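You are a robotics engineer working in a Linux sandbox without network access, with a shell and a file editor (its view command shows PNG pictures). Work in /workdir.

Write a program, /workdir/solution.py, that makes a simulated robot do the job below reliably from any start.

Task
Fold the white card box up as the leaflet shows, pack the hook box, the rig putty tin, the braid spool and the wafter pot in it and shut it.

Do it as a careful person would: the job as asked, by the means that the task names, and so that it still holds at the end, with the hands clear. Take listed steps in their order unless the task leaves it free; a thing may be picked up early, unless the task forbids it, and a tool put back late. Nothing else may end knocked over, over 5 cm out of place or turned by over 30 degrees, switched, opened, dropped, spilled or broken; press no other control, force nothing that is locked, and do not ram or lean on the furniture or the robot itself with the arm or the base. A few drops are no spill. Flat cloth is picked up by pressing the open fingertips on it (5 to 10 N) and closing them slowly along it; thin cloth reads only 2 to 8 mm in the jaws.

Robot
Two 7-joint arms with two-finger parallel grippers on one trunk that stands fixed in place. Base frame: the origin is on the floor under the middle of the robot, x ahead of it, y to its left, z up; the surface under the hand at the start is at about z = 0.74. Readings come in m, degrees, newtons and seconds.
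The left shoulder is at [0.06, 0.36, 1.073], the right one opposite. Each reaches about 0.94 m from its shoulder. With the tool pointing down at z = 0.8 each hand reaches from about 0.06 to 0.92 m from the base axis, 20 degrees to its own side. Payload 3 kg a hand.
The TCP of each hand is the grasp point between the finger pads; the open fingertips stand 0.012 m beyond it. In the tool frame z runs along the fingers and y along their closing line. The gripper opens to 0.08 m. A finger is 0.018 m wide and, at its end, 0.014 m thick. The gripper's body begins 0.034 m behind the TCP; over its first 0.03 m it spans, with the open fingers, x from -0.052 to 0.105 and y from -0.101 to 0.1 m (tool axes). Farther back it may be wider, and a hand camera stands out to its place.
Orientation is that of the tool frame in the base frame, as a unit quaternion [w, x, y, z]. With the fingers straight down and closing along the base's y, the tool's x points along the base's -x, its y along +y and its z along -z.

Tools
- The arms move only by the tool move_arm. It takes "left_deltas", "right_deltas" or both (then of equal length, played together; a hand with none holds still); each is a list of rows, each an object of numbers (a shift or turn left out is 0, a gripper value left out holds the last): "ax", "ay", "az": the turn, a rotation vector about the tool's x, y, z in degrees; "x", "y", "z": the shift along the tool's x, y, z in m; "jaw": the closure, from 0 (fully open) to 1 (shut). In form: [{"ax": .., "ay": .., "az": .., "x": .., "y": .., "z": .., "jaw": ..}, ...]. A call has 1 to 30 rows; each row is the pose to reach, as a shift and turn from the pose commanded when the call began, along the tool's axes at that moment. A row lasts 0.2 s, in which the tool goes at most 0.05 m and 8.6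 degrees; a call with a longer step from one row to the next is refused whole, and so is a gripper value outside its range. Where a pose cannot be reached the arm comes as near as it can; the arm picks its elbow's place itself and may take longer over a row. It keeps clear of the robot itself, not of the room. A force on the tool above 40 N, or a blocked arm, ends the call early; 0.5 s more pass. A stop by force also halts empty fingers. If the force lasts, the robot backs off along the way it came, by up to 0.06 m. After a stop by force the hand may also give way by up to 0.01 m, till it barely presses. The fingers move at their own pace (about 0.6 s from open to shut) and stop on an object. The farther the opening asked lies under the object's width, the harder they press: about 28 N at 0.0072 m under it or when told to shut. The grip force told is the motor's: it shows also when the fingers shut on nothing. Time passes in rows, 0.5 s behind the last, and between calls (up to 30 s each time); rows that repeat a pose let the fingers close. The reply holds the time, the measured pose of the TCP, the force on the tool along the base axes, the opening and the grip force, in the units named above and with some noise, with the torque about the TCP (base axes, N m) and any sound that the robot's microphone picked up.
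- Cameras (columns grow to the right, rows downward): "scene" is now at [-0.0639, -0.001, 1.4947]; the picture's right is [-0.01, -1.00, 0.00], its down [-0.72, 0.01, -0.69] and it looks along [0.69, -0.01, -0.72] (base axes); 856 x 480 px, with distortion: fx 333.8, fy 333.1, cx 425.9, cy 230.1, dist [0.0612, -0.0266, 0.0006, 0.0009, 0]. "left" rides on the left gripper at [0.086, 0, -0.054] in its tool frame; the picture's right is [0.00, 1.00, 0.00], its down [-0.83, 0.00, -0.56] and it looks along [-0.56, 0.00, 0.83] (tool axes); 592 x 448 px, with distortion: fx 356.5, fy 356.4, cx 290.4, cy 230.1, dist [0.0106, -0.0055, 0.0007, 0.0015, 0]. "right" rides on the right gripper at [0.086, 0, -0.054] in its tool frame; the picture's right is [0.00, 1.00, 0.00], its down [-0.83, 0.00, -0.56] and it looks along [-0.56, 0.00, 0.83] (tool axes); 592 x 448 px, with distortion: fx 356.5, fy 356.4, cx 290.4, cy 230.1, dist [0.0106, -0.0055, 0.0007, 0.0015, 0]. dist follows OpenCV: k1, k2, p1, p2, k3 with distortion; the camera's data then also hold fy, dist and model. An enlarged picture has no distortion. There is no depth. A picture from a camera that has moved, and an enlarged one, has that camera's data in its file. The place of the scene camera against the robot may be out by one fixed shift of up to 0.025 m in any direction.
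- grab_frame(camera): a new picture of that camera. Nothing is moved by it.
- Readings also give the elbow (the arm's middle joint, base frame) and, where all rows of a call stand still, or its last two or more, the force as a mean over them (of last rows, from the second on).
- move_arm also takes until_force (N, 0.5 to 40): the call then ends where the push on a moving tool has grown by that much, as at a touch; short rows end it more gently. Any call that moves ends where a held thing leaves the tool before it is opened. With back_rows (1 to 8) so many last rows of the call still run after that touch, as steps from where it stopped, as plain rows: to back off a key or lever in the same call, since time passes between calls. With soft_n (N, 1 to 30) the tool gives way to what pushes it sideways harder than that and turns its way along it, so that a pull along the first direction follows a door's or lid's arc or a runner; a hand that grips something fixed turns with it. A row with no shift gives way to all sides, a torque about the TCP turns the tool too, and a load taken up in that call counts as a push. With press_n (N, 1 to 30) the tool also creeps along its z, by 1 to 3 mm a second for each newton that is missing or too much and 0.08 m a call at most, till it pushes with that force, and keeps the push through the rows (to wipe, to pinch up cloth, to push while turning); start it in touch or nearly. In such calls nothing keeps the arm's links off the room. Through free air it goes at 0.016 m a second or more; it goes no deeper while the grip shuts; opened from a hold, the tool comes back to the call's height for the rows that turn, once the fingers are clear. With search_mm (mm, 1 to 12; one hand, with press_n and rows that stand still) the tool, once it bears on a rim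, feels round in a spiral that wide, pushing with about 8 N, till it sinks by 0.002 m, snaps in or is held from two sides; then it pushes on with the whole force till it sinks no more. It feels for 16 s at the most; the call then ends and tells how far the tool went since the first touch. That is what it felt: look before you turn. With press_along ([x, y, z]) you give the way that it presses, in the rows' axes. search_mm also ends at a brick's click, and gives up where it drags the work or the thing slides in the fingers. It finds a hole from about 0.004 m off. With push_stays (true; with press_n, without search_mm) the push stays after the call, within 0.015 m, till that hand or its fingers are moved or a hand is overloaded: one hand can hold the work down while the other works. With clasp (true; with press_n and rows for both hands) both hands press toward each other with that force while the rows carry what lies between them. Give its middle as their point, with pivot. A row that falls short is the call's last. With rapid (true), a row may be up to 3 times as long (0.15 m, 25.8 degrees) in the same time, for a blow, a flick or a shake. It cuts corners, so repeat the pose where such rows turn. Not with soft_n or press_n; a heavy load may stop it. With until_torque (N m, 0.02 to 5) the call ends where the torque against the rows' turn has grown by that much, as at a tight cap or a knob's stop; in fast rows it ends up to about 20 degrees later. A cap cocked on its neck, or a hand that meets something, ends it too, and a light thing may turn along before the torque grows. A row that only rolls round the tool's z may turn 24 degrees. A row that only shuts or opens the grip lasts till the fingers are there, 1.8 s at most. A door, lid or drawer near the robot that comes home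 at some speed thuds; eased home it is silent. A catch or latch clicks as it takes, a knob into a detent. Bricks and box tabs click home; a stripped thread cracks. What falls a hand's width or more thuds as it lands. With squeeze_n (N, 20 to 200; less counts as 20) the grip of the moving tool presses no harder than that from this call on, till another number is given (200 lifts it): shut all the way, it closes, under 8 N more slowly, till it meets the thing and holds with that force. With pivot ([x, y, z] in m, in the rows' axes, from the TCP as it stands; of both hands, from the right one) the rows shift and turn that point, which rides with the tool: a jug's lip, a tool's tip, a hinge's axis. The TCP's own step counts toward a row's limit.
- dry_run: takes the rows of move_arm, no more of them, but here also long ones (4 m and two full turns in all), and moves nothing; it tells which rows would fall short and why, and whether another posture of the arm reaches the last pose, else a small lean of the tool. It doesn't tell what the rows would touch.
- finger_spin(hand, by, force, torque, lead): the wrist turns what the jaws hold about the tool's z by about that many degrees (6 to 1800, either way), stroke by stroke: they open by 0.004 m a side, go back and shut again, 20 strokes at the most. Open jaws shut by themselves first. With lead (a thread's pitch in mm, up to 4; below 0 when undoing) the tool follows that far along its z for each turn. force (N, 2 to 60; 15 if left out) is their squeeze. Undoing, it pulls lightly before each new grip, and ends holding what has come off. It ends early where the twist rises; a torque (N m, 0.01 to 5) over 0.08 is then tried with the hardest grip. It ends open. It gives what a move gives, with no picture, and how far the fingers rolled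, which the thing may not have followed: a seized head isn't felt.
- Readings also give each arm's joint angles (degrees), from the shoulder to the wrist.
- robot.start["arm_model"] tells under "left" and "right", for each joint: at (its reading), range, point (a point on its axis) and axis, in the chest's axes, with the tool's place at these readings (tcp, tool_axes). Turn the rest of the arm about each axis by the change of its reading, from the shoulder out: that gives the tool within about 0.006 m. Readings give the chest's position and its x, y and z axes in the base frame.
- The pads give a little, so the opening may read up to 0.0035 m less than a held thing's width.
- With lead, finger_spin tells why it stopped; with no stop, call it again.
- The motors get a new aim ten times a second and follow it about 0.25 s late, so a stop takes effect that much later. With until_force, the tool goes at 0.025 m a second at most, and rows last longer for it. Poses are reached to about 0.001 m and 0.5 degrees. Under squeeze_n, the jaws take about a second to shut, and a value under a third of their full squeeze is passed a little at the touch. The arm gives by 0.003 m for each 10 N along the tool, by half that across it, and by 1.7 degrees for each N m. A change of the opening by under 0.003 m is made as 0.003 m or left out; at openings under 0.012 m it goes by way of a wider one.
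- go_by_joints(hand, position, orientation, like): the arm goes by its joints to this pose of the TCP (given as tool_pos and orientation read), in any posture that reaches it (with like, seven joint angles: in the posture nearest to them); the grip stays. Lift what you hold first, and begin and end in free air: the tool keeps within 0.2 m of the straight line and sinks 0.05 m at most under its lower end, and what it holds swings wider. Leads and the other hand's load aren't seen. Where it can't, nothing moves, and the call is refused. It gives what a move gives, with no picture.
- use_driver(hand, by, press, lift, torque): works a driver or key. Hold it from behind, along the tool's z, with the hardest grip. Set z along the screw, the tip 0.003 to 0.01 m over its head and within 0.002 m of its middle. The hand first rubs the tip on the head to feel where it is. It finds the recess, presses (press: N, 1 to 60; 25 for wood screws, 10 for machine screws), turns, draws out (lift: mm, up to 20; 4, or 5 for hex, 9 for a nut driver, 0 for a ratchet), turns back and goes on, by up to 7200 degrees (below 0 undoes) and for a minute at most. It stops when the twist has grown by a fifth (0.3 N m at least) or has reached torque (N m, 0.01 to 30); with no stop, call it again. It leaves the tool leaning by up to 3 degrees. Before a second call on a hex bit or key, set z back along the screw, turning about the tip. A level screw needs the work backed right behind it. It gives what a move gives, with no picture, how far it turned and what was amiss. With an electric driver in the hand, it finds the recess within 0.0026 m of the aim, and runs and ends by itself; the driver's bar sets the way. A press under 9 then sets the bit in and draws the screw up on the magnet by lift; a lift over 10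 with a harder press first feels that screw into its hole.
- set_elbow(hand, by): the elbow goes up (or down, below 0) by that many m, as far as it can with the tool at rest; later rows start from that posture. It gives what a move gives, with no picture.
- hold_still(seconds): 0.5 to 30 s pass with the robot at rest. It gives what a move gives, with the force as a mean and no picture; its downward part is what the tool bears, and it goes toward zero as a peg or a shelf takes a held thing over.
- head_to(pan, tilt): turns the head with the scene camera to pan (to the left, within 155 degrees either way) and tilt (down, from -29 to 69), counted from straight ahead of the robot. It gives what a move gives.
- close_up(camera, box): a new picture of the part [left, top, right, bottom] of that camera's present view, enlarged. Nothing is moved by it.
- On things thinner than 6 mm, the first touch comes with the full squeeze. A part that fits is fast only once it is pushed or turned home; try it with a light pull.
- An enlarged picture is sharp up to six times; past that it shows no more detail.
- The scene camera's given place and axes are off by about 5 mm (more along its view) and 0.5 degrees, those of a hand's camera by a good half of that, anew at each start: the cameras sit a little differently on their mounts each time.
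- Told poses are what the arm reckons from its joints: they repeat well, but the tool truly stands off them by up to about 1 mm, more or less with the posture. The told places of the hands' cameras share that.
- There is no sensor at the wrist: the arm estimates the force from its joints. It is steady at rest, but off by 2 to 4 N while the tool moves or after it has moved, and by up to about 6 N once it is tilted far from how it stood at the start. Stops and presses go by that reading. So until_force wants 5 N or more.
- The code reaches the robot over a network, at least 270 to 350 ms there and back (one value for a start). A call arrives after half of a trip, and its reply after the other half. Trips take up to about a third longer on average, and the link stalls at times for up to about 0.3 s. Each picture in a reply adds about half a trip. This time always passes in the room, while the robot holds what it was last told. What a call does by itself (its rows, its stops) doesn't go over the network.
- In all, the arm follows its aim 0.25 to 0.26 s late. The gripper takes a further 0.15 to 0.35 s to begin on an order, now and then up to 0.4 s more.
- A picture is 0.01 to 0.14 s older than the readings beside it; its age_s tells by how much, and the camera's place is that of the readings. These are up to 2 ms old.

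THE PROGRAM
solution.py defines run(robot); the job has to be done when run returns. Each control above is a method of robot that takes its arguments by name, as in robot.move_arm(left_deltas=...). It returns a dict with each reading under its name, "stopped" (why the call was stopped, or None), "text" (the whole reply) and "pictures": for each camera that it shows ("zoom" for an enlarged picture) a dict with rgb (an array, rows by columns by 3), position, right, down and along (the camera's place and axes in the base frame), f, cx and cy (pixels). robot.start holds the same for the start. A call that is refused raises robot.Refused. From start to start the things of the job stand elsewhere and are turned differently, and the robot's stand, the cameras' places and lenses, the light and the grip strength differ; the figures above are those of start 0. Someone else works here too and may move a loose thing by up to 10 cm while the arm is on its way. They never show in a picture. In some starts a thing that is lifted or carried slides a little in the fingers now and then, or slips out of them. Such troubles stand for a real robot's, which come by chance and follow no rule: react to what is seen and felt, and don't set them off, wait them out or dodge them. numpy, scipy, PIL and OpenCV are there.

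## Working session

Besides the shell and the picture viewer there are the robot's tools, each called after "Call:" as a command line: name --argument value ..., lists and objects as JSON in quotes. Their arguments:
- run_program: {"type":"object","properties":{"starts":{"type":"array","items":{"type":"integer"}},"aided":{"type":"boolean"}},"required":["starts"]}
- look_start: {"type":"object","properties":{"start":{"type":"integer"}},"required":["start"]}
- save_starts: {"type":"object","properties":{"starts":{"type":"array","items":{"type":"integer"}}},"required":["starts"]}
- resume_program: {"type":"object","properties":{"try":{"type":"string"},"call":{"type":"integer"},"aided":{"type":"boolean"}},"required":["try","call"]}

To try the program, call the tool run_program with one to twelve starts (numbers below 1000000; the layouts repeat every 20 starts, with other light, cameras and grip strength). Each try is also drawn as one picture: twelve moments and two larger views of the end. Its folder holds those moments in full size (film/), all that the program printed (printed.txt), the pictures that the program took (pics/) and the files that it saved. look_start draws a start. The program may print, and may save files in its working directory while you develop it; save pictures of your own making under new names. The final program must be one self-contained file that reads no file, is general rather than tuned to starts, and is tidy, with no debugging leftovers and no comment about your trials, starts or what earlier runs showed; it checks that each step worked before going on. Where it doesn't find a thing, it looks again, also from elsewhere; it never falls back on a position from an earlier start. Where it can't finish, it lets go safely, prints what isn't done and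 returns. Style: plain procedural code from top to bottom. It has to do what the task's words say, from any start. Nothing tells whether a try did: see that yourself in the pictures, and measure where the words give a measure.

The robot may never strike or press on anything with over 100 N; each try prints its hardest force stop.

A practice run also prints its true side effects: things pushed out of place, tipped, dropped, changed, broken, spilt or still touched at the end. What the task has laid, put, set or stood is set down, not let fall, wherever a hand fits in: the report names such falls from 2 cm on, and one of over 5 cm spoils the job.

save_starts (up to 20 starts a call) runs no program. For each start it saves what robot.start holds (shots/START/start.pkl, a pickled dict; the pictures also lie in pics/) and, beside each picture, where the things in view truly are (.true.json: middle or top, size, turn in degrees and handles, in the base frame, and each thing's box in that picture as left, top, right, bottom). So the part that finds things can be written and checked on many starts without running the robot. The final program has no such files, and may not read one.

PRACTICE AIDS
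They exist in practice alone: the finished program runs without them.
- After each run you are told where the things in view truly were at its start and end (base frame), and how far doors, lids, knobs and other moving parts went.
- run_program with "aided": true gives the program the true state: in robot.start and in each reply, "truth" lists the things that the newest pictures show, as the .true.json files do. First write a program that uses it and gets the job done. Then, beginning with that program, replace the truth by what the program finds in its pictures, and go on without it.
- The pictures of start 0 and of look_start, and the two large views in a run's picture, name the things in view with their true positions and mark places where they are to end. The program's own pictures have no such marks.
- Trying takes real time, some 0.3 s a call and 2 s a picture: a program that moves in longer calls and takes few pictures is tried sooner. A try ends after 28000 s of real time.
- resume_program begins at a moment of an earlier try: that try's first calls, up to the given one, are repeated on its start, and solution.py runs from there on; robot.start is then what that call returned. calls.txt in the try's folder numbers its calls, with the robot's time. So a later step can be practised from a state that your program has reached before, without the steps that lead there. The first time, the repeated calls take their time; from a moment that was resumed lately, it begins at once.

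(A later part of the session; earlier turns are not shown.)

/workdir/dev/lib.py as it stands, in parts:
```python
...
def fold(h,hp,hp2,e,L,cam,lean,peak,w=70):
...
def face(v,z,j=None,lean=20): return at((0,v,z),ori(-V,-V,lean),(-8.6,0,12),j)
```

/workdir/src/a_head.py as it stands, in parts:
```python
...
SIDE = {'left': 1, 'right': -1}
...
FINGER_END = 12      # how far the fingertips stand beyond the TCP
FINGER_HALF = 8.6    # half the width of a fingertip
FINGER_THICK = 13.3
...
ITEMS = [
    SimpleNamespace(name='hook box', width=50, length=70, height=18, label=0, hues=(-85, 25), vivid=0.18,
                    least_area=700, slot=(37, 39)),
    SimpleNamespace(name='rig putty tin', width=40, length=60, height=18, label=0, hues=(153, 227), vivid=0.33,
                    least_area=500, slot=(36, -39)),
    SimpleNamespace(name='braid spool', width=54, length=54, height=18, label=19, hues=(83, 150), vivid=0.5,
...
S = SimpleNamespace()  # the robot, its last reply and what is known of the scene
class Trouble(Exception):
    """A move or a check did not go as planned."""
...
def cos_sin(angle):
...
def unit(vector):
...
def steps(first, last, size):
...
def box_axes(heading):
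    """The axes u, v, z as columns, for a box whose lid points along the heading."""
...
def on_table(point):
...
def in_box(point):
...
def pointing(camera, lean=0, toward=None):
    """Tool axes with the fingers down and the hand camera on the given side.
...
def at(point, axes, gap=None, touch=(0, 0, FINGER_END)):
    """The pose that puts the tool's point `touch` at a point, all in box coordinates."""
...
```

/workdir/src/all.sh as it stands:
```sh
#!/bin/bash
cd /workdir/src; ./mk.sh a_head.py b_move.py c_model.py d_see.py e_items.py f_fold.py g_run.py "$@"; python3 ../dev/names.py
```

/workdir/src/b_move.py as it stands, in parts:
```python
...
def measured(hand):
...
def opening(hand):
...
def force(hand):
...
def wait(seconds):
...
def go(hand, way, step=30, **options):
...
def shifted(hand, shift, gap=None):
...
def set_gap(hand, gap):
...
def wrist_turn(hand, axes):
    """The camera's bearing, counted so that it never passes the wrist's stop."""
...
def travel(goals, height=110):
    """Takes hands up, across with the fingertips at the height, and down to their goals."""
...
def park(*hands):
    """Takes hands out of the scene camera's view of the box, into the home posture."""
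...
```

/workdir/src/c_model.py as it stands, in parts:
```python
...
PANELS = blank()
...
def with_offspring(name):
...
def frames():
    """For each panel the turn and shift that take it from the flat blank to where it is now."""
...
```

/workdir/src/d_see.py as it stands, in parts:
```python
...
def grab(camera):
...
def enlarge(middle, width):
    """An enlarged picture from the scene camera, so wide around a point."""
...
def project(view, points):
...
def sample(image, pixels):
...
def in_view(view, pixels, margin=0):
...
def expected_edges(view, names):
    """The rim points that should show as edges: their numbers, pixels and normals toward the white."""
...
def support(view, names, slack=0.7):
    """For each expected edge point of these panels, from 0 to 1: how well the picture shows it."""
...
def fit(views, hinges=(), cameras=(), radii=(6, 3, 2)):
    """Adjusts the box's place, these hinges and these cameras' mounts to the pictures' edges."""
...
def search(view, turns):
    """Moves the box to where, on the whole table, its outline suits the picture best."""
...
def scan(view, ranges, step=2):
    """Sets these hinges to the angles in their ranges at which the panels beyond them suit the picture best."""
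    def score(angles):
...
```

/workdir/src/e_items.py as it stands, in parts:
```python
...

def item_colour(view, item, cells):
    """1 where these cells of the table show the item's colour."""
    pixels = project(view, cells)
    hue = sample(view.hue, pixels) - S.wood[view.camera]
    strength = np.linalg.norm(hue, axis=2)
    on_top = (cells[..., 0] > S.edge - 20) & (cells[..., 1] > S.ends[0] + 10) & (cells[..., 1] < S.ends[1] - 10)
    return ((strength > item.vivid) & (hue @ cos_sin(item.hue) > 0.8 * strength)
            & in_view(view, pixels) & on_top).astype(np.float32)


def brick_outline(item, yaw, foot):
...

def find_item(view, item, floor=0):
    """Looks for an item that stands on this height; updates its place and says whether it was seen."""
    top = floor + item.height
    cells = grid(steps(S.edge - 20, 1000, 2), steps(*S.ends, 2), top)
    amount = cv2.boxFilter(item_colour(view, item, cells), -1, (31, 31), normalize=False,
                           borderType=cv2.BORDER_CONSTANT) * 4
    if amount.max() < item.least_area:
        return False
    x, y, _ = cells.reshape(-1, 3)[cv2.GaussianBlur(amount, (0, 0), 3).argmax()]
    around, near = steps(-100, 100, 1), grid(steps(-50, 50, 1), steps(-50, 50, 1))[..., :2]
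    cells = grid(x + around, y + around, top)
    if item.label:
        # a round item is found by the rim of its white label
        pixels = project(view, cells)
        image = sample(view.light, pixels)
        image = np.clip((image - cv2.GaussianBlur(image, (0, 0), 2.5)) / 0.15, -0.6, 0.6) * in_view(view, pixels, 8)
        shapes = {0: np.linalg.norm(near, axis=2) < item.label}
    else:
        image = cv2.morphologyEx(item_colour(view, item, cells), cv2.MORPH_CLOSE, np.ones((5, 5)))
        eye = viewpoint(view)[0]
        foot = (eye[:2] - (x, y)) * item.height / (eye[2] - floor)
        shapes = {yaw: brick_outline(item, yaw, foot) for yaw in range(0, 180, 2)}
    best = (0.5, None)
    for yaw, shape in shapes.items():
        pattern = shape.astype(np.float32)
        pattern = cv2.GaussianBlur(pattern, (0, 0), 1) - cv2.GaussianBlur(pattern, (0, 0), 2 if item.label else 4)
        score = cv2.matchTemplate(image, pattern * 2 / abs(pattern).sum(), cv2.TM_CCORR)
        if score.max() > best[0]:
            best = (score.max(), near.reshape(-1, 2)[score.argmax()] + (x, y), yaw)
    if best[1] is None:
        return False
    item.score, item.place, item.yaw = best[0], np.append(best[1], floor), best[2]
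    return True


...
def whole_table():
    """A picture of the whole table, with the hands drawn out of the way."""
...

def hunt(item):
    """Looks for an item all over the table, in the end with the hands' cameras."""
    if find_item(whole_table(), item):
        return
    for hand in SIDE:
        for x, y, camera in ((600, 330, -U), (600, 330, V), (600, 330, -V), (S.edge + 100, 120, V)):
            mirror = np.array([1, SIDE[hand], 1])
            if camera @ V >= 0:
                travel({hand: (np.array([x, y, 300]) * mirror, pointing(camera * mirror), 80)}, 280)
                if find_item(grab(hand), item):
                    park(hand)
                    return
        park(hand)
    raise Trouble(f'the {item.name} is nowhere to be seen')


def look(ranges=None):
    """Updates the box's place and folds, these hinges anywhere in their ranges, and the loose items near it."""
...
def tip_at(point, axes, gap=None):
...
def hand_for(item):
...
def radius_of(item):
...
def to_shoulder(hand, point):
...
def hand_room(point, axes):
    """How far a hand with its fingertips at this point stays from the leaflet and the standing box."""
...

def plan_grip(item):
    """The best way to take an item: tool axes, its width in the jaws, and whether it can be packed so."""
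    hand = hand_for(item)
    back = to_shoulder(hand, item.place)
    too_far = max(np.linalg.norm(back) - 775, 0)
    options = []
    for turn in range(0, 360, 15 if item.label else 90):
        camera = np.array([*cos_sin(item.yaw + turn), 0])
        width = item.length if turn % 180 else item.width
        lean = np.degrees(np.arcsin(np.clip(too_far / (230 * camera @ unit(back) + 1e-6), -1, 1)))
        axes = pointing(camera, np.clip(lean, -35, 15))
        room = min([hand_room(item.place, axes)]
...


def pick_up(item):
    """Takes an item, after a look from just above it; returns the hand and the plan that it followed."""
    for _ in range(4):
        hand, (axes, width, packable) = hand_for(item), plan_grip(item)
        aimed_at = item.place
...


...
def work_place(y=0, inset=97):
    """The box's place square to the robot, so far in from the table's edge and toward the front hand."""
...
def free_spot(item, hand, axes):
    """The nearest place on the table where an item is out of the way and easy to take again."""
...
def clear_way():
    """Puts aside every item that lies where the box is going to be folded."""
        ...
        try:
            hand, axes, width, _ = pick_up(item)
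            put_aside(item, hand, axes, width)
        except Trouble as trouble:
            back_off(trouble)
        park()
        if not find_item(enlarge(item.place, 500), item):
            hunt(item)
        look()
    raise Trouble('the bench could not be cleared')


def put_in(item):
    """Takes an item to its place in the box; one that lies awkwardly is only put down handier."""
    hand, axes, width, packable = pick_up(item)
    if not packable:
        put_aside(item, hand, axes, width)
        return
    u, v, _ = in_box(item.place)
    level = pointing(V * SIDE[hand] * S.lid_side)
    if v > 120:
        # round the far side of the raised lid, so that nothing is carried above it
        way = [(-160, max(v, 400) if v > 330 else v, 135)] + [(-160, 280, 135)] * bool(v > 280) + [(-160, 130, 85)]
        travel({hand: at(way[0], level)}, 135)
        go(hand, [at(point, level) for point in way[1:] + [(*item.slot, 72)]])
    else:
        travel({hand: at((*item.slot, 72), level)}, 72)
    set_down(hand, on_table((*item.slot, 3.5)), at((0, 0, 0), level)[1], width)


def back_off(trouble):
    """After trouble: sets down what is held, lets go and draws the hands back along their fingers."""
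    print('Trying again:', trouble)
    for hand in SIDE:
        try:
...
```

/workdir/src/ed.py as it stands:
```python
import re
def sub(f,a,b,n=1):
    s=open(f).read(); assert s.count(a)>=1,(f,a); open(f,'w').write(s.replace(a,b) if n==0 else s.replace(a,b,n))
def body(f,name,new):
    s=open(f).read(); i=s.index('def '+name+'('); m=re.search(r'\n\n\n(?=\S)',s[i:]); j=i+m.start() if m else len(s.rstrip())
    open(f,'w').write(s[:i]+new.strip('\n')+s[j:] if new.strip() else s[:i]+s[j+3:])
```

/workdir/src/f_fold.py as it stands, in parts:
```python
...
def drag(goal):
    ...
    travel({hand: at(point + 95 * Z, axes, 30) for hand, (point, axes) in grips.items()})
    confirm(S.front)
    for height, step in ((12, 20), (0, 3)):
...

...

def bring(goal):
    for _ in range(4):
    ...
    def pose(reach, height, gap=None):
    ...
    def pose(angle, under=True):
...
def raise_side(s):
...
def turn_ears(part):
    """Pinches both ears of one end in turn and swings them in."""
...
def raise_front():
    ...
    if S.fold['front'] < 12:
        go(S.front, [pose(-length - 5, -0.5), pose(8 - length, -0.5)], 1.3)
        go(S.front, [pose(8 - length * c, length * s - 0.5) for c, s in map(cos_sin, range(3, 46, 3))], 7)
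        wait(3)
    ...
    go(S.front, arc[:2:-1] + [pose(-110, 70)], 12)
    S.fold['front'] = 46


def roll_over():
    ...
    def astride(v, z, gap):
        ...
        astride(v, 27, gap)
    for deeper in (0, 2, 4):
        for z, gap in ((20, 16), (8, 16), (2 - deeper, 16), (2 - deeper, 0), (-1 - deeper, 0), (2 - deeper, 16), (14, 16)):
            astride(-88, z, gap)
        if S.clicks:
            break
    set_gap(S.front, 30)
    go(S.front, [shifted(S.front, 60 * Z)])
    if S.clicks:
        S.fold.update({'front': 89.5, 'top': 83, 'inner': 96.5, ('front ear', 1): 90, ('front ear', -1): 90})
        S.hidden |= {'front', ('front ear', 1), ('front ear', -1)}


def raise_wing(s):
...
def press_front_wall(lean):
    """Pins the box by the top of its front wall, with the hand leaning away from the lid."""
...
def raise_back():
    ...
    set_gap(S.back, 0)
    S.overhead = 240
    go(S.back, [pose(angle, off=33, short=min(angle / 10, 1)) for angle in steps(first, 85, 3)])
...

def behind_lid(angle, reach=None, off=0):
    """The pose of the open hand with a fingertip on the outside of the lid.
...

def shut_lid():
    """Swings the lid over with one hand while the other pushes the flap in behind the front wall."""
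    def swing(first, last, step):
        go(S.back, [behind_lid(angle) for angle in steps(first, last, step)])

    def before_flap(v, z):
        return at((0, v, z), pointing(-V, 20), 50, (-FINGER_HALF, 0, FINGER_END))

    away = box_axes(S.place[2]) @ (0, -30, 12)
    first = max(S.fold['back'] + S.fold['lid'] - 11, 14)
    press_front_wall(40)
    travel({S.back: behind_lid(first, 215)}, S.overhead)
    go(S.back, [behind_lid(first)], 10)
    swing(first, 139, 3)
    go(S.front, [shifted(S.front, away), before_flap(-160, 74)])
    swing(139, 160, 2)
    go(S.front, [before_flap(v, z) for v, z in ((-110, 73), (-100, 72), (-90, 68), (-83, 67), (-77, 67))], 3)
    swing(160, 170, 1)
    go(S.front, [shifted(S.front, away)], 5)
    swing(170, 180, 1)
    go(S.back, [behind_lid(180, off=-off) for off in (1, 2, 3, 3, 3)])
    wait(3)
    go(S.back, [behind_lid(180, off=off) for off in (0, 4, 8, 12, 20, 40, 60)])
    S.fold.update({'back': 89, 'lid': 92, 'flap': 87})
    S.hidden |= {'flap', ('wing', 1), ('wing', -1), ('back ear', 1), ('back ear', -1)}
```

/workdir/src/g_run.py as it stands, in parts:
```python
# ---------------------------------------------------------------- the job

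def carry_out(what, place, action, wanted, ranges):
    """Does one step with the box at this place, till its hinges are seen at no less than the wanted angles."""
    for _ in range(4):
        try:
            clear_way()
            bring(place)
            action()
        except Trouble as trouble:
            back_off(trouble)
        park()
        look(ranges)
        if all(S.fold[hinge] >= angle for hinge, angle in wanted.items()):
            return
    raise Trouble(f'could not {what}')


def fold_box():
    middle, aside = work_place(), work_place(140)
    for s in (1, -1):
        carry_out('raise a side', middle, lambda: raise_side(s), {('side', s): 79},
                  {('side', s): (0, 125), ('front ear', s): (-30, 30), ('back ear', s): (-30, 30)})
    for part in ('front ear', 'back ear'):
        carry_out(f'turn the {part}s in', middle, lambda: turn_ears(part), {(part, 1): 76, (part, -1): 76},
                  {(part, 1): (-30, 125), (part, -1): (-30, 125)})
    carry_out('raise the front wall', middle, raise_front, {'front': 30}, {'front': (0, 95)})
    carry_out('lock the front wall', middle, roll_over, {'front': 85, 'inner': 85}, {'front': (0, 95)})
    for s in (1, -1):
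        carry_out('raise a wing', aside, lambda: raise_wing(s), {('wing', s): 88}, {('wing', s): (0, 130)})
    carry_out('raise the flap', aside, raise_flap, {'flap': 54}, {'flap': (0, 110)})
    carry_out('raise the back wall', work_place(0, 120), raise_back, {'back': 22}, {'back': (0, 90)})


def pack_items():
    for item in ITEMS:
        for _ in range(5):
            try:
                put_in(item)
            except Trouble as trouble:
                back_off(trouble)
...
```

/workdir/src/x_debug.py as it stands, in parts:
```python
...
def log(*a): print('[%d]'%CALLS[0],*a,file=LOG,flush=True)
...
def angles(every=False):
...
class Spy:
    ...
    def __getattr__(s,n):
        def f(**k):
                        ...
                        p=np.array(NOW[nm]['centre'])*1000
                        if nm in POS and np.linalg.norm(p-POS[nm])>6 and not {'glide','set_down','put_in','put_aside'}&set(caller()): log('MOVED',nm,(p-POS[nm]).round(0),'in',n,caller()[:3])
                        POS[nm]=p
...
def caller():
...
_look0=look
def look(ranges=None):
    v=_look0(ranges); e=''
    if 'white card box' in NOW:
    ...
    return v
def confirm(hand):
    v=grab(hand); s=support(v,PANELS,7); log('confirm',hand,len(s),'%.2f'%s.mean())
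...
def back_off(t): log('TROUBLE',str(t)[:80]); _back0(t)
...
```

```bash
cd /workdir/src; python3 - <<'E'
from ed import *
f='e_items.py'
body(f,'item_colour','''
def item_colour(view, item, cells):
    """1 where these cells of the table show the item's colour."""
    pixels = project(view, cells)
    hue = sample(view.hue, pixels) - S.wood[view.camera]
    direction = (np.degrees(np.arctan2(hue[..., 1], hue[..., 0])) + 110) % 360 - 110
    on_top = (cells[..., 0] > S.edge - 20) & (cells[..., 1] > S.ends[0] + 10) & (cells[..., 1] < S.ends[1] - 10)
    return ((np.linalg.norm(hue, axis=2) > item.vivid) & (direction > item.hues[0]) & (direction < item.hues[1])
            & in_view(view, pixels) & on_top).astype(np.float32)
''')
sub(f,'''def find_item(view, item, floor=0):
    """Looks for an item that stands on this height; updates its place and says whether it was seen."""''','''def locate(view, item, floor):
    """Where an item with its foot at this height shows in the picture: its x and y and its yaw, or None."""''')
sub(f,"        return False\n    x, y, _","        return None\n    x, y, _")
sub(f,'''    best = (0.5, None)
''','''    best, found = 0.5, None
''')
sub(f,'''        if score.max() > best[0]:
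            best = (score.max(), near.reshape(-1, 2)[score.argmax()] + (x, y), yaw)
    if best[1] is None:
        return False
    item.score, item.place, item.yaw = best[0], np.append(best[1], floor), best[2]
    return True
''','''        if score.max() > best:
            best, found = score.max(), (near.reshape(-1, 2)[score.argmax()] + (x, y), yaw)
    return found


def in_tray(point):
    return (abs(in_box(point)[:2]) < 92).all()


def find_item(view, item):
    """Updates an item's place from the picture, and says whether it was seen."""
    found = locate(view, item, item.place[2])
    if found:
        item.place, item.yaw = np.append(found[0], 0), found[1]
        item.place[2] = 3 * in_tray(item.place)
    return bool(found)
''')
body(f,'hunt','''
def hunt(item):
    """Looks for an item all over the table, in the end with the hands' cameras."""
    if find_item(whole_table(), item):
        return
    for hand in SIDE:
        mirror = np.array([1, SIDE[hand], 1])
        for x, y, camera in ((600, 330, -U), (700, 420, V), (S.edge + 120, 420, V), (S.edge + 120, 100, V)):
            travel({hand: (np.array([x, y, 300]) * mirror, pointing(camera * mirror), 80)}, 280)
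            seen = find_item(grab(hand), item)
            if seen:
                break
        park(hand)
        if seen:
            return
    raise Trouble(f'the {item.name} is nowhere to be seen')
''')
body(f,'look','''
def read_box(guesses):
    """Fits the box to a new picture; returns how well that went, the picture, the place and the folds."""
    view = enlarge(on_table((0, 80, 50)), 780)
    fit([view], radii=(10, 6, 3))
    for ranges in guesses:
        scan(view, ranges, 2 * len(ranges))
    loose = [hinge for hinge in PANELS if S.fold[hinge] and hinge not in S.locked
             and len(expected_edges(view, with_offspring(hinge))[0]) > 15]
    for hinge in loose:
        scan(view, {hinge: (S.fold[hinge] - 8, S.fold[hinge] + 8)}, 1)
    fit([view], loose, radii=(4, 3, 2))
    return support(view, PANELS, 1.4).mean(), view, S.place, dict(S.fold)


def look(*guesses):
    """Updates the box's place and folds, and the loose items near it.

    Each guess gives ranges of angles for hinges that may have moved far."""
    believed, readings = dict(S.fold), [read_box(guesses)]
    while readings[-1][0] < 0.85 and len(readings) < 3:
        S.fold = dict(believed)
        search(enlarge(np.array([620, 0, 0]), 1400), range(-40, 41, 4))
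        readings.append(read_box(guesses))
    quality, view, S.place, S.fold = max(readings, key=lambda reading: reading[0])
    if quality < 0.6:
        raise Trouble('the box cannot be made out')
    for item in ITEMS:
        if not item.packed:
            find_item(view, item)
    return view
''')
body(f,'confirm','''
def confirm(view):
    """Makes sure, with a picture from a hand, that the box is still where it was last seen."""
    if support(view, PANELS, 7).mean() < 0.5:
        raise Trouble('the box is not where it was')
''')
body(f,'plan_grip','''
def finger_room(item, axes, gap):
    """How far the open fingers stay from the other items and, in the box, from its walls."""
    corners = [item.place + axes @ (x, y * (gap / 2 + FINGER_THICK), 0)
               for x in (-FINGER_HALF, FINGER_HALF) for y in (-1, 1)]
    rooms = [np.linalg.norm(corner - other.place) - radius_of(other)
             for corner in corners for other in ITEMS if other is not item]
    if item.place[2]:
        rooms += [min((93, 83) - abs(in_box(corner)[:2])) for corner in corners]
    return min(rooms)


def plan_grip(item):
    """The best way to take an item: the hand, its axes and gap, the width it holds and whether that can be packed."""
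    hand = hand_for(item)
    back = to_shoulder(hand, item.place)
    too_far = max(np.linalg.norm(back) - 775, 0)
    grips = []
    for turn in range(0, 360, 15 if item.label else 90):
        camera = np.array([*cos_sin(item.yaw + turn), 0])
        width = item.width if item.label or turn % 180 == 0 else item.length
        gap = min(width + 10, 80) if item.place[2] else 80
        lean = np.degrees(np.arcsin(np.clip(too_far / (230 * camera @ unit(back) + 1e-6), -1, 1)))
        axes = pointing(camera, np.clip(lean, -35, 15))
        room = min(hand_room(item.place, axes), finger_room(item, axes, gap) + 10)
        cost = (10 * max(20 - room, 0) + 0.3 * abs(wrist_turn(hand, axes) * SIDE[hand] - 100) + 2 * abs(lean)
                + 150 * (width > item.width) + 300 * (not -35 <= lean <= 15))
        grips.append(SimpleNamespace(hand=hand, axes=axes, gap=gap, width=width, cost=cost,
                                     packable=width == item.width and abs(lean) < 3))
    return min(grips, key=lambda grip: grip.cost)
''')
body(f,'pick_up','''
def stays_put(item, hand, tolerance):
    """Looks at an item from a hand above it, and says whether it is still where it was thought to be."""
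    before = item.place
    if not find_item(grab(hand), item):
        park(hand)
        hunt(item)
        return False
    return np.linalg.norm(item.place - before) < tolerance


def pick_up(item):
    """Takes an item, with looks at it on the way down, and returns the grip."""
    for _ in range(6):
        grip = plan_grip(item)
        hand = grip.hand
        travel({hand: tip_at(item.place + 85 * Z, grip.axes, grip.gap)}, S.overhead)
        if stays_put(item, hand, 12):
            rough, grip = grip, plan_grip(item)
            if grip.hand == hand and grip.axes[:, 0] @ rough.axes[:, 0] > 0.85:
                go(hand, [tip_at(item.place + (item.height + 8) * Z, grip.axes, grip.gap)], 15)
                aim = item.place
                if stays_put(item, hand, 7):
                    break
        if hand_for(item) != hand:
            park(hand)
    else:
        raise Trouble(f'the {item.name} does not stay put')
    go(hand, [tip_at(aim + 7 * Z, grip.axes)], 5, until_force=14)
    set_gap(hand, 0)
    check_hold(grip)
    return grip
''')
body(f,'holds','''
def check_hold(grip):
    if not grip.width - 6 < opening(grip.hand) < grip.width + 4:
        raise Trouble('the item is not properly in the jaws')
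''')
body(f,'set_down','''
def set_down(item, grip, point):
    """Lowers the held item onto a point below it, lets go and says whether it then stands there."""
    hand, axes = grip.hand, S.aim[grip.hand][1]
    check_hold(grip)
    go(hand, [tip_at(point + 22 * Z, axes)], 10)
    go(hand, [tip_at(point + 7 * Z, axes)] * 2, 3)
    set_gap(hand, min(opening(hand) + 7, 80))
    go(hand, [shifted(hand, 70 * Z)], 10)
    item.place = point
    return find_item(grab(hand), item) and np.linalg.norm(item.place - point) < 20
''')
body(f,'put_aside','''
def put_aside(item, grip):
    spot = free_spot(item, grip.hand, grip.axes)
    height = 75 if item.place[2] else 42
    travel({grip.hand: tip_at(spot + height * Z, grip.axes)}, height)
    set_down(item, grip, spot)
''')
sub(f,'''            hand, axes, width, _ = pick_up(item)
            put_aside(item, hand, axes, width)
        except Trouble as trouble:
            back_off(trouble)
        park()
        if not find_item(enlarge(item.place, 500), item):
            hunt(item)
        look()
''','''            put_aside(item, pick_up(item))
        except Trouble as trouble:
            back_off(trouble)
        park()
        look()
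''')
body(f,'put_in','''
def put_in(item):
    """Takes an item to its place in the box; one that lies awkwardly is only put down handier."""
    grip = pick_up(item)
    if not grip.packable:
        put_aside(item, grip)
        return
    hand, v = grip.hand, in_box(item.place)[1]
    level = pointing(V * SIDE[hand] * S.lid_side)
    if v > 120:
        # round the far side of the raised lid, so that nothing is carried above it
        way = [(-160, max(v, 400) if v > 330 else v, 135)] + [(-160, 280, 135)] * bool(v > 280) + [(-160, 130, 85)]
        travel({hand: at(way[0], level)}, 135)
        go(hand, [at(point, level) for point in way[1:] + [(*item.slot, 72)]])
    else:
        travel({hand: at((*item.slot, 72), level)}, 72)
    view, slot = grab(hand), on_table((*item.slot, 3))
    confirm(view)
    found = locate(view, item, 65)
    slid = np.clip(in_box(np.append(found[0], 0))[1] - item.slot[1], -15, 15) if found else 0
    item.packed = set_down(item, grip, on_table((item.slot[0], item.slot[1] - slid, 3)))
''')
sub(f,"view, slot = grab(hand), on_table((*item.slot, 3))","view = grab(hand)")
f='f_fold.py'
sub(f,"confirm(S.front)","confirm(grab(S.front))",0); sub(f,"confirm(hand)","confirm(grab(hand))",0)
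sub(f,'''    for _ in range(4):
        if (abs(goal - S.place) < (10, 18, 3.5)).all():''','''    for _ in range(7):
        if (abs(goal - S.place) < (10, 18, 3.5)).all() or lid_angle() > 60:''')
sub(f,'''def bring(goal):''','''def lid_angle():
    return S.fold['back'] + S.fold['lid']


def bring(goal):''')
sub(f,'''        go(S.front, [pose(-length - 5, -0.5), pose(8 - length, -0.5)], 1.3)
        go(S.front, [pose(8 - length * c, length * s - 0.5)''','''        go(S.front, [pose(-length - 5, -0.5)], 1.3)
        for push in (2, 3.5, 5, 6.5, 8, 9.5):
            go(S.front, [pose(push - length, -0.5)], 1.3)
            if force(S.front) @ box_axes(S.place[2])[:, 1] < -8:
                break
        go(S.front, [pose(push - length * c, length * s - 0.5)''')
sub(f,"    S.fold['front'] = 46\n","    S.fold.update({'front': 45, 'top': 8})\n")
sub(f,'''    for deeper in (0, 2, 4):
        for z, gap in ((20, 16), (8, 16), (2 - deeper, 16), (2 - deeper, 0), (-1 - deeper, 0), (2 - deeper, 16), (14, 16)):
            astride(-88, z, gap)
        if S.clicks:
            break
''','''    # the jaws only just close on the double wall, so that it can slide down between them as the palm presses
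    for snug, low in ((9.2, 2), (8.6, 0.5), (9.6, -1), (8, -1), (9, -3), (8.4, -4)):
        for z, gap in ((17, 16), (17, snug), (low, snug), (low + 1, 16)):
            astride(-88, z, gap)
        if S.clicks:
            break
    astride(-88, 17, 16)
''')
sub(f,'''        S.fold.update({'front': 89.5, 'top': 83, 'inner': 96.5, ('front ear', 1): 90, ('front ear', -1): 90})
        S.hidden |= {'front', ('front ear', 1), ('front ear', -1)}
''','''        S.locked = {'front': 89.5, 'top': 83, 'inner': 96.5}
        S.locked.update({(part, s): 89.5 for part in ('side', 'front ear') for s in (1, -1)})
        S.fold.update(S.locked)
''')
sub(f,"S.overhead = 240","S.overhead = 260")
body(f,'shut_lid','''
def shut_lid():
    """Swings the lid over with one hand while the other pushes the flap in behind the front wall."""
    def swing(last, step):
        nonlocal angle
        if angle < last:
            go(S.back, [behind_lid(between) for between in steps(angle, last, step)])
            angle = last

    def before_flap(v, z):
        return at((0, v, z), pointing(-V, 20), 50, (-FINGER_HALF, 0, FINGER_END))

    lid_axes, lid_origin = frames()['lid']
    angle = max(a for a in range(14, 170) if a == 14 or (lid_origin - on_table(lid_point(a))) @ lid_axes[:, 2] > 35)
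    away, tuck = box_axes(S.place[2]) @ (0, -30, 12), lid_angle() < 155
    if lid_angle() < 125:
        press_front_wall(40)
    elif tuck:
        travel({S.front: before_flap(-170, 74)}, S.overhead)
    travel({S.back: behind_lid(angle, 215 if angle < 100 else None)}, S.overhead)
    go(S.back, [behind_lid(angle)], 10)
    swing(139, 3)
    if tuck:
        go(S.front, [shifted(S.front, away), before_flap(-160, 74)])
        swing(160, 2)
        go(S.front, [before_flap(v, z) for v, z in ((-110, 73), (-100, 72), (-90, 68), (-83, 67), (-77, 67))], 3)
        swing(170, 1)
        go(S.front, [shifted(S.front, away)], 5)
    swing(180, 1)
    go(S.back, [behind_lid(180, off=-off) for off in (1, 2, 3, 3, 3)])
    wait(3)
    go(S.back, [behind_lid(180, off=off) for off in (0, 4, 8, 12, 20, 40, 60)])
    S.fold.update({'back': 89, 'lid': 92, 'flap': 87})
''')
body(f,'behind_lid','''
def lid_point(angle, reach=None, off=0):
    """A point on the outside of the lid, so far from its hinge and off its face.

    The angle is that of the lid to the table: the back wall comes up first, then the lid turns on it."""
    reach = reach or np.interp(angle, (45, 100, 135), (158, 150, 66))
    (c, s), (back_c, back_s) = cos_sin(angle), cos_sin(min(angle, 90))
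    return np.array([0, 91.5 + 53.1 * back_c + reach * c + (1.5 + off) * s,
                     1.5 + 53.1 * back_s + reach * s - (1.5 + off) * c])


def behind_lid(angle, reach=None, off=0):
    """The pose of the open hand with a fingertip at that point.

    In the end the other finger comes down behind the back wall and keeps the box from sliding."""
    point, (c, s) = lid_point(angle, reach, off), cos_sin(angle)
    lean = min(np.interp(angle, (15, 35), (35, 45)), np.degrees(np.arccos(np.clip((93.5 - point[1]) / 80, -1, 1))))
    axes = pointing(U, lean, toward=V)
    touch = min(((0, -y * np.sign(axes[1, 1]), FINGER_END) for y in (40, 40 + FINGER_THICK)),
                key=lambda corner: (0, s, -c) @ axes @ corner)
    return at(point, axes, 80, touch)
''')
open('g_run.py','w').write('''# ---------------------------------------------------------------- the job

def carry_out(what, place, action, wanted, *guesses):
    """Does one step with the box at this place, till its hinges are seen at no less than the wanted angles."""
    for _ in range(5):
        try:
            clear_way()
            bring(place)
            action()
        except Trouble as trouble:
            back_off(trouble)
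        park()
        look(*guesses)
        if all(S.fold[hinge] >= angle for hinge, angle in wanted.items()):
            return
    raise Trouble(f'could not {what}')


def fold_box():
    middle, aside = work_place(), work_place(140)
    for s in (1, -1):
        carry_out('raise a side', middle, lambda: raise_side(s), {('side', s): 79},
                  {('side', s): (0, 125)}, {('front ear', s): (-40, 30)}, {('back ear', s): (-40, 30)})
    for part in ('front ear', 'back ear'):
        carry_out(f'turn the {part}s in', middle, lambda: turn_ears(part), {(part, 1): 76, (part, -1): 76},
                  {(part, 1): (-40, 125)}, {(part, -1): (-40, 125)})
    carry_out('raise the front wall', middle, raise_front, {'front': 30}, {'front': (0, 80)})
    carry_out('lock the front wall', middle, roll_over, {'front': 85, 'inner': 85}, {'front': (20, 90)})
    for s in (1, -1):
        carry_out('raise a wing', aside, lambda: raise_wing(s), {('wing', s): 88}, {('wing', s): (0, 130)})
    carry_out('raise the flap', aside, raise_flap, {'flap': 54}, {'flap': (0, 110)})
    carry_out('raise the back wall', work_place(0, 120), raise_back, {'back': 22}, {'back': (0, 90), 'lid': (-8, 16)})


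def pack_items():
    for item in ITEMS:
        for _ in range(6):
            try:
                bring(work_place(0, 120))
                put_in(item)
            except Trouble as trouble:
                back_off(trouble)
            park()
            look()
            if item.packed:
                break
        else:
            raise Trouble(f'could not pack the {item.name}')


def shut_box():
    carry_out('shut the lid', work_place(0, 120), shut_lid, {'back': 84, 'lid': 87},
              {'back': (17, 89), 'lid': (-4, 92)}, {'flap': (87, 45)})


def run(robot):
    S.robot, S.reply, S.clicks, S.overhead = robot, robot.start, 0, 148
    S.aim = {hand: measured(hand) for hand in SIDE}
    S.mount = {camera: np.zeros(6) for camera in ('scene', *SIDE)}
    S.fold, S.locked, S.peak, S.wood = dict.fromkeys(PANELS, 0), {}, {}, {}
    for item in ITEMS:
        item.place, item.packed = np.zeros(3), False
    stages = [('finding the things', survey), ('folding the box', fold_box),
              ('packing the items', pack_items), ('shutting the lid', shut_box)]
    try:
        park()
        while stages:
            stages[0][1]()
            stages.pop(0)
        print('The box is folded, packed and shut.')
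    except (Trouble, robot.Refused) as trouble:
        print(f'Not done: {", ".join(name for name, _ in stages)} ({trouble}).')
        back_off(trouble)
        park()


''')
f='x_debug.py'
sub(f,"def look(ranges=None):\n    v=_look0(ranges)","def look(*g):\n    v=_look0(*g)")
s=open(f).read(); i=s.index('def confirm(hand)'); j=s.index('_back0=')
open(f,'w').write(s[:i]+'''_conf0=confirm
def confirm(v):
    s=support(v,PANELS,7); log('confirm',v.camera,len(s),'%.2f'%s.mean(),caller()[0]); _conf0(v)
_loc0=locate
def locate(view,item,floor):
    r=_loc0(view,item,floor); c=[x for x in caller() if x!='find_item']; t=NOW.get(item.name)
    if c[0]!='look': log('item',c[0],view.camera,item.name,r and (r[0],r[1]),'err',(r[0]-np.array(t['centre'][:2])*1000 if r else t['centre'],'dz %.0f'%(t['centre'][2]*1000-740-item.height/2-floor),'' if item.label or not r else 'yaw %.0f'%((r[1]-t['yaw'])%180-90)) if t else '')
    return r
'''+s[j:])
E
./all.sh x_debug.py
```

```text
undefined main run
unused ['__doc__']
```

Call:
run_program --starts '[0,4]' --aided true

```text
start 0: the program ran to its end; ended at 951 s after 384 calls; force stops 2, the hardest at 51 N; side effects: none; picture: runs/070_start0/film.png
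truly, at the start (base frame, m): white card box middle [0.614, 0.031, 0.741], turned 167.0 degrees; hook box middle [0.766, -0.426, 0.749], turned 150.0 degrees; white card box inside top [0.614, 0.029, 0.743], turned 167.0 degrees; rig putty tin middle [0.815, -0.316, 0.749], turned 7.0 degrees; braid spool middle [0.492, 0.287, 0.749], turned -140.0 degrees; wafter pot middle [0.818, 0.241, 0.753], turned 23.0 degrees; white card box right front ear middle [0.521, 0.173, 0.741], turned to -0.0 degrees (shut 90.0, open 0.0); white card box right side middle [0.494, 0.059, 0.741], turned to 0.0 degrees (shut 90.0, open 0.0); white card box wall top middle [0.648, 0.175, 0.741], turned to -0.0 degrees (shut 90.0, open 0.0); white card box front wall middle [0.641, 0.146, 0.741], turned to -0.0 degrees (shut 90.0, open 0.0); white card box inner wall middle [0.655, 0.204, 0.741], turned to -0.0 degrees (shut 90.0, open 0.0); white card box left lid wing middle [0.67, -0.223, 0.741], turned to 0.0 degrees (shut 90.0, open 0.0); white card box lid middle [0.561, -0.194, 0.741], turned to 0.0 degrees (shut 90.0, open 0.0); white card box lid flap middle [0.536, -0.3, 0.741], turned to 0.0 degrees (shut 90.0, open 0.0); white card box left back ear middle [0.707, -0.112, 0.741], turned to 0.0 degrees (shut 90.0, open 0.0); white card box back wall middle [0.587, -0.084, 0.741], turned to -0.0 degrees (shut 90.0, open 0.0)
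truly, at the end (base frame, m): white card box middle [0.492, 0.011, 0.741], turned -180.0 degrees; hook box middle [0.455, -0.026, 0.752], turned -177.0 degrees; rig putty tin middle [0.454, 0.044, 0.752], turned 0.0 degrees; braid spool middle [0.526, 0.048, 0.752], turned -154.0 degrees; wafter pot middle [0.528, -0.031, 0.756], turned 9.0 degrees; white card box wall top middle [0.491, 0.099, 0.795], turned to 89.2 degrees (shut 90.0, open 0.0); white card box front wall middle [0.491, 0.103, 0.768], turned to 89.5 degrees (shut 90.0, open 0.0); white card box inner wall middle [0.491, 0.096, 0.769], turned to 90.0 degrees (shut 90.0, open 0.0); white card box lid flap middle [0.491, 0.091, 0.766], turned to 85.6 degrees (shut 90.0, open 0.0); white card box back wall middle [0.492, -0.082, 0.768], turned to 87.8 degrees (shut 90.0, open 0.0); white card box left back ear middle [0.559, -0.077, 0.768], turned to 89.5 degrees (shut 90.0, open 0.0); white card box right back ear middle [0.425, -0.078, 0.768], turned to 89.5 degrees (shut 90.0, open 0.0); white card box lid middle [0.492, 0.004, 0.791], turned to 94.2 degrees (shut 90.0, open 0.0); white card box left side middle [0.588, 0.011, 0.768], turned to 89.7 degrees (shut 90.0, open 0.0); white card box left lid wing middle [0.582, 0.007, 0.771], turned to 93.6 degrees (shut 90.0, open 0.0); white card box right side middle [0.395, 0.01, 0.768], turned to 89.6 degrees (shut 90.0, open 0.0)
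truly, parts that move: white card box right front ear turns from 90 (shut) to 0 (open) degrees: -0 at the start, -46.6 to 146.1 on the way, 89.6 at the end; white card box right side turns from 90 (shut) to 0 (open) degrees: 0 at the start, 0 to 151.5 on the way, 89.6 at the end; white card box wall top turns from 90 (shut) to 0 (open) degrees: -0 at the start, -0 to 90.9 on the way, 89.2 at the end; white card box front wall turns from 90 (shut) to 0 (open) degrees: -0 at the start, -0 to 91.1 on the way, 89.5 at the end; white card box inner wall turns from 90 (shut) to 0 (open) degrees: -0 at the start, -0 to 110.5 on the way, 90 at the end; white card box left lid wing turns from 90 (shut) to 0 (open) degrees: 0 at the start, 0 to 158.6 on the way, 93.6 at the end; white card box lid turns from 90 (shut) to 0 (open) degrees: 0 at the start, 0 to 94.2 on the way, 94.2 at the end; white card box lid flap turns from 90 (shut) to 0 (open) degrees: 0 at the start, 0 to 122.1 on the way, 85.6 at the end
The box is folded, packed and shut.

start 4: the program ran to its end; ended at 1102 s after 443 calls; force stops 2, the hardest at 51 N; side effects: none; picture: runs/070_start4/film.png
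truly, at the start (base frame, m): white card box middle [0.563, -0.162, 0.741], turned 1.0 degrees; hook box middle [0.651, -0.429, 0.749], turned -10.0 degrees; white card box inside top [0.563, -0.16, 0.743], turned 1.0 degrees; rig putty tin middle [0.507, -0.491, 0.749], turned -117.0 degrees; braid spool middle [0.824, 0.278, 0.749], turned -41.0 degrees; wafter pot middle [0.517, 0.285, 0.753], turned -91.0 degrees; white card box wall top middle [0.566, -0.31, 0.741], turned to -0.0 degrees (shut 90.0, open 0.0); white card box front wall middle [0.566, -0.28, 0.741], turned to -0.0 degrees (shut 90.0, open 0.0); white card box inner wall middle [0.567, -0.339, 0.741], turned to -0.0 degrees (shut 90.0, open 0.0); white card box left front ear middle [0.443, -0.282, 0.741], turned to -0.0 degrees (shut 90.0, open 0.0); white card box right front ear middle [0.689, -0.277, 0.741], turned to -0.0 degrees (shut 90.0, open 0.0); white card box lid middle [0.559, 0.07, 0.741], turned to 0.0 degrees (shut 90.0, open 0.0); white card box lid flap middle [0.557, 0.178, 0.741], turned to 0.0 degrees (shut 90.0, open 0.0); white card box left side middle [0.44, -0.164, 0.741], turned to 0.0 degrees (shut 90.0, open 0.0); white card box left lid wing middle [0.446, 0.071, 0.741], turned to 0.0 degrees (shut 90.0, open 0.0); white card box right lid wing middle [0.672, 0.075, 0.741], turned to 0.0 degrees (shut 90.0, open 0.0)
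truly, at the end (base frame, m): white card box middle [0.494, -0.005, 0.741], turned 0.0 degrees; hook box middle [0.458, 0.046, 0.752], turned 0.0 degrees; white card box inside top [0.494, -0.003, 0.743], turned 0.0 degrees; rig putty tin middle [0.458, -0.042, 0.752], turned -180.0 degrees; braid spool middle [0.529, -0.039, 0.752], turned 33.0 degrees; wafter pot middle [0.53, 0.037, 0.756], turned -106.0 degrees; white card box wall top middle [0.494, -0.093, 0.795], turned to 88.5 degrees (shut 90.0, open 0.0); white card box front wall middle [0.494, -0.096, 0.768], turned to 89.5 degrees (shut 90.0, open 0.0); white card box inner wall middle [0.494, -0.089, 0.769], turned to 90.7 degrees (shut 90.0, open 0.0); white card box back wall middle [0.494, 0.088, 0.768], turned to 88.1 degrees (shut 90.0, open 0.0); white card box right front ear middle [0.561, -0.093, 0.768], turned to 89.6 degrees (shut 90.0, open 0.0); white card box lid flap middle [0.494, -0.085, 0.766], turned to 86.0 degrees (shut 90.0, open 0.0); white card box left front ear middle [0.426, -0.093, 0.768], turned to 89.6 degrees (shut 90.0, open 0.0); white card box right back ear middle [0.561, 0.084, 0.768], turned to 89.5 degrees (shut 90.0, open 0.0); white card box left back ear middle [0.427, 0.084, 0.768], turned to 89.5 degrees (shut 90.0, open 0.0); white card box lid middle [0.494, 0.002, 0.792], turned to 93.8 degrees (shut 90.0, open 0.0)
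truly, parts that move: white card box wall top turns from 90 (shut) to 0 (open) degrees: -0 at the start, -0.9 to 89.8 on the way, 88.5 at the end; white card box front wall turns from 90 (shut) to 0 (open) degrees: -0 at the start, -0.1 to 91.1 on the way, 89.5 at the end; white card box inner wall turns from 90 (shut) to 0 (open) degrees: -0 at the start, -0.5 to 107.1 on the way, 90.7 at the end; white card box left front ear turns from 90 (shut) to 0 (open) degrees: -0 at the start, -53.3 to 145.8 on the way, 89.6 at the end; white card box right front ear turns from 90 (shut) to 0 (open) degrees: -0 at the start, -60.4 to 146.5 on the way, 89.6 at the end; white card box lid turns from 90 (shut) to 0 (open) degrees: 0 at the start, -0.5 to 93.8 on the way, 93.8 at the end; white card box lid flap turns from 90 (shut) to 0 (open) degrees: 0 at the start, 0 to 114.9 on the way, 86 at the end; white card box left side turns from 90 (shut) to 0 (open) degrees: 0 at the start, 0 to 153.3 on the way, 89.2 at the end
Trying again: stopped in row 17 (right hand): the force on the tool passed its limit at 40 N (the readings are from after the stop); the commanded pose is now the measured one
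Trying again: stopped in row 3 (left hand): the held thing left the tool; the commanded pose is now the measured one
The box is folded, packed and shut.
```

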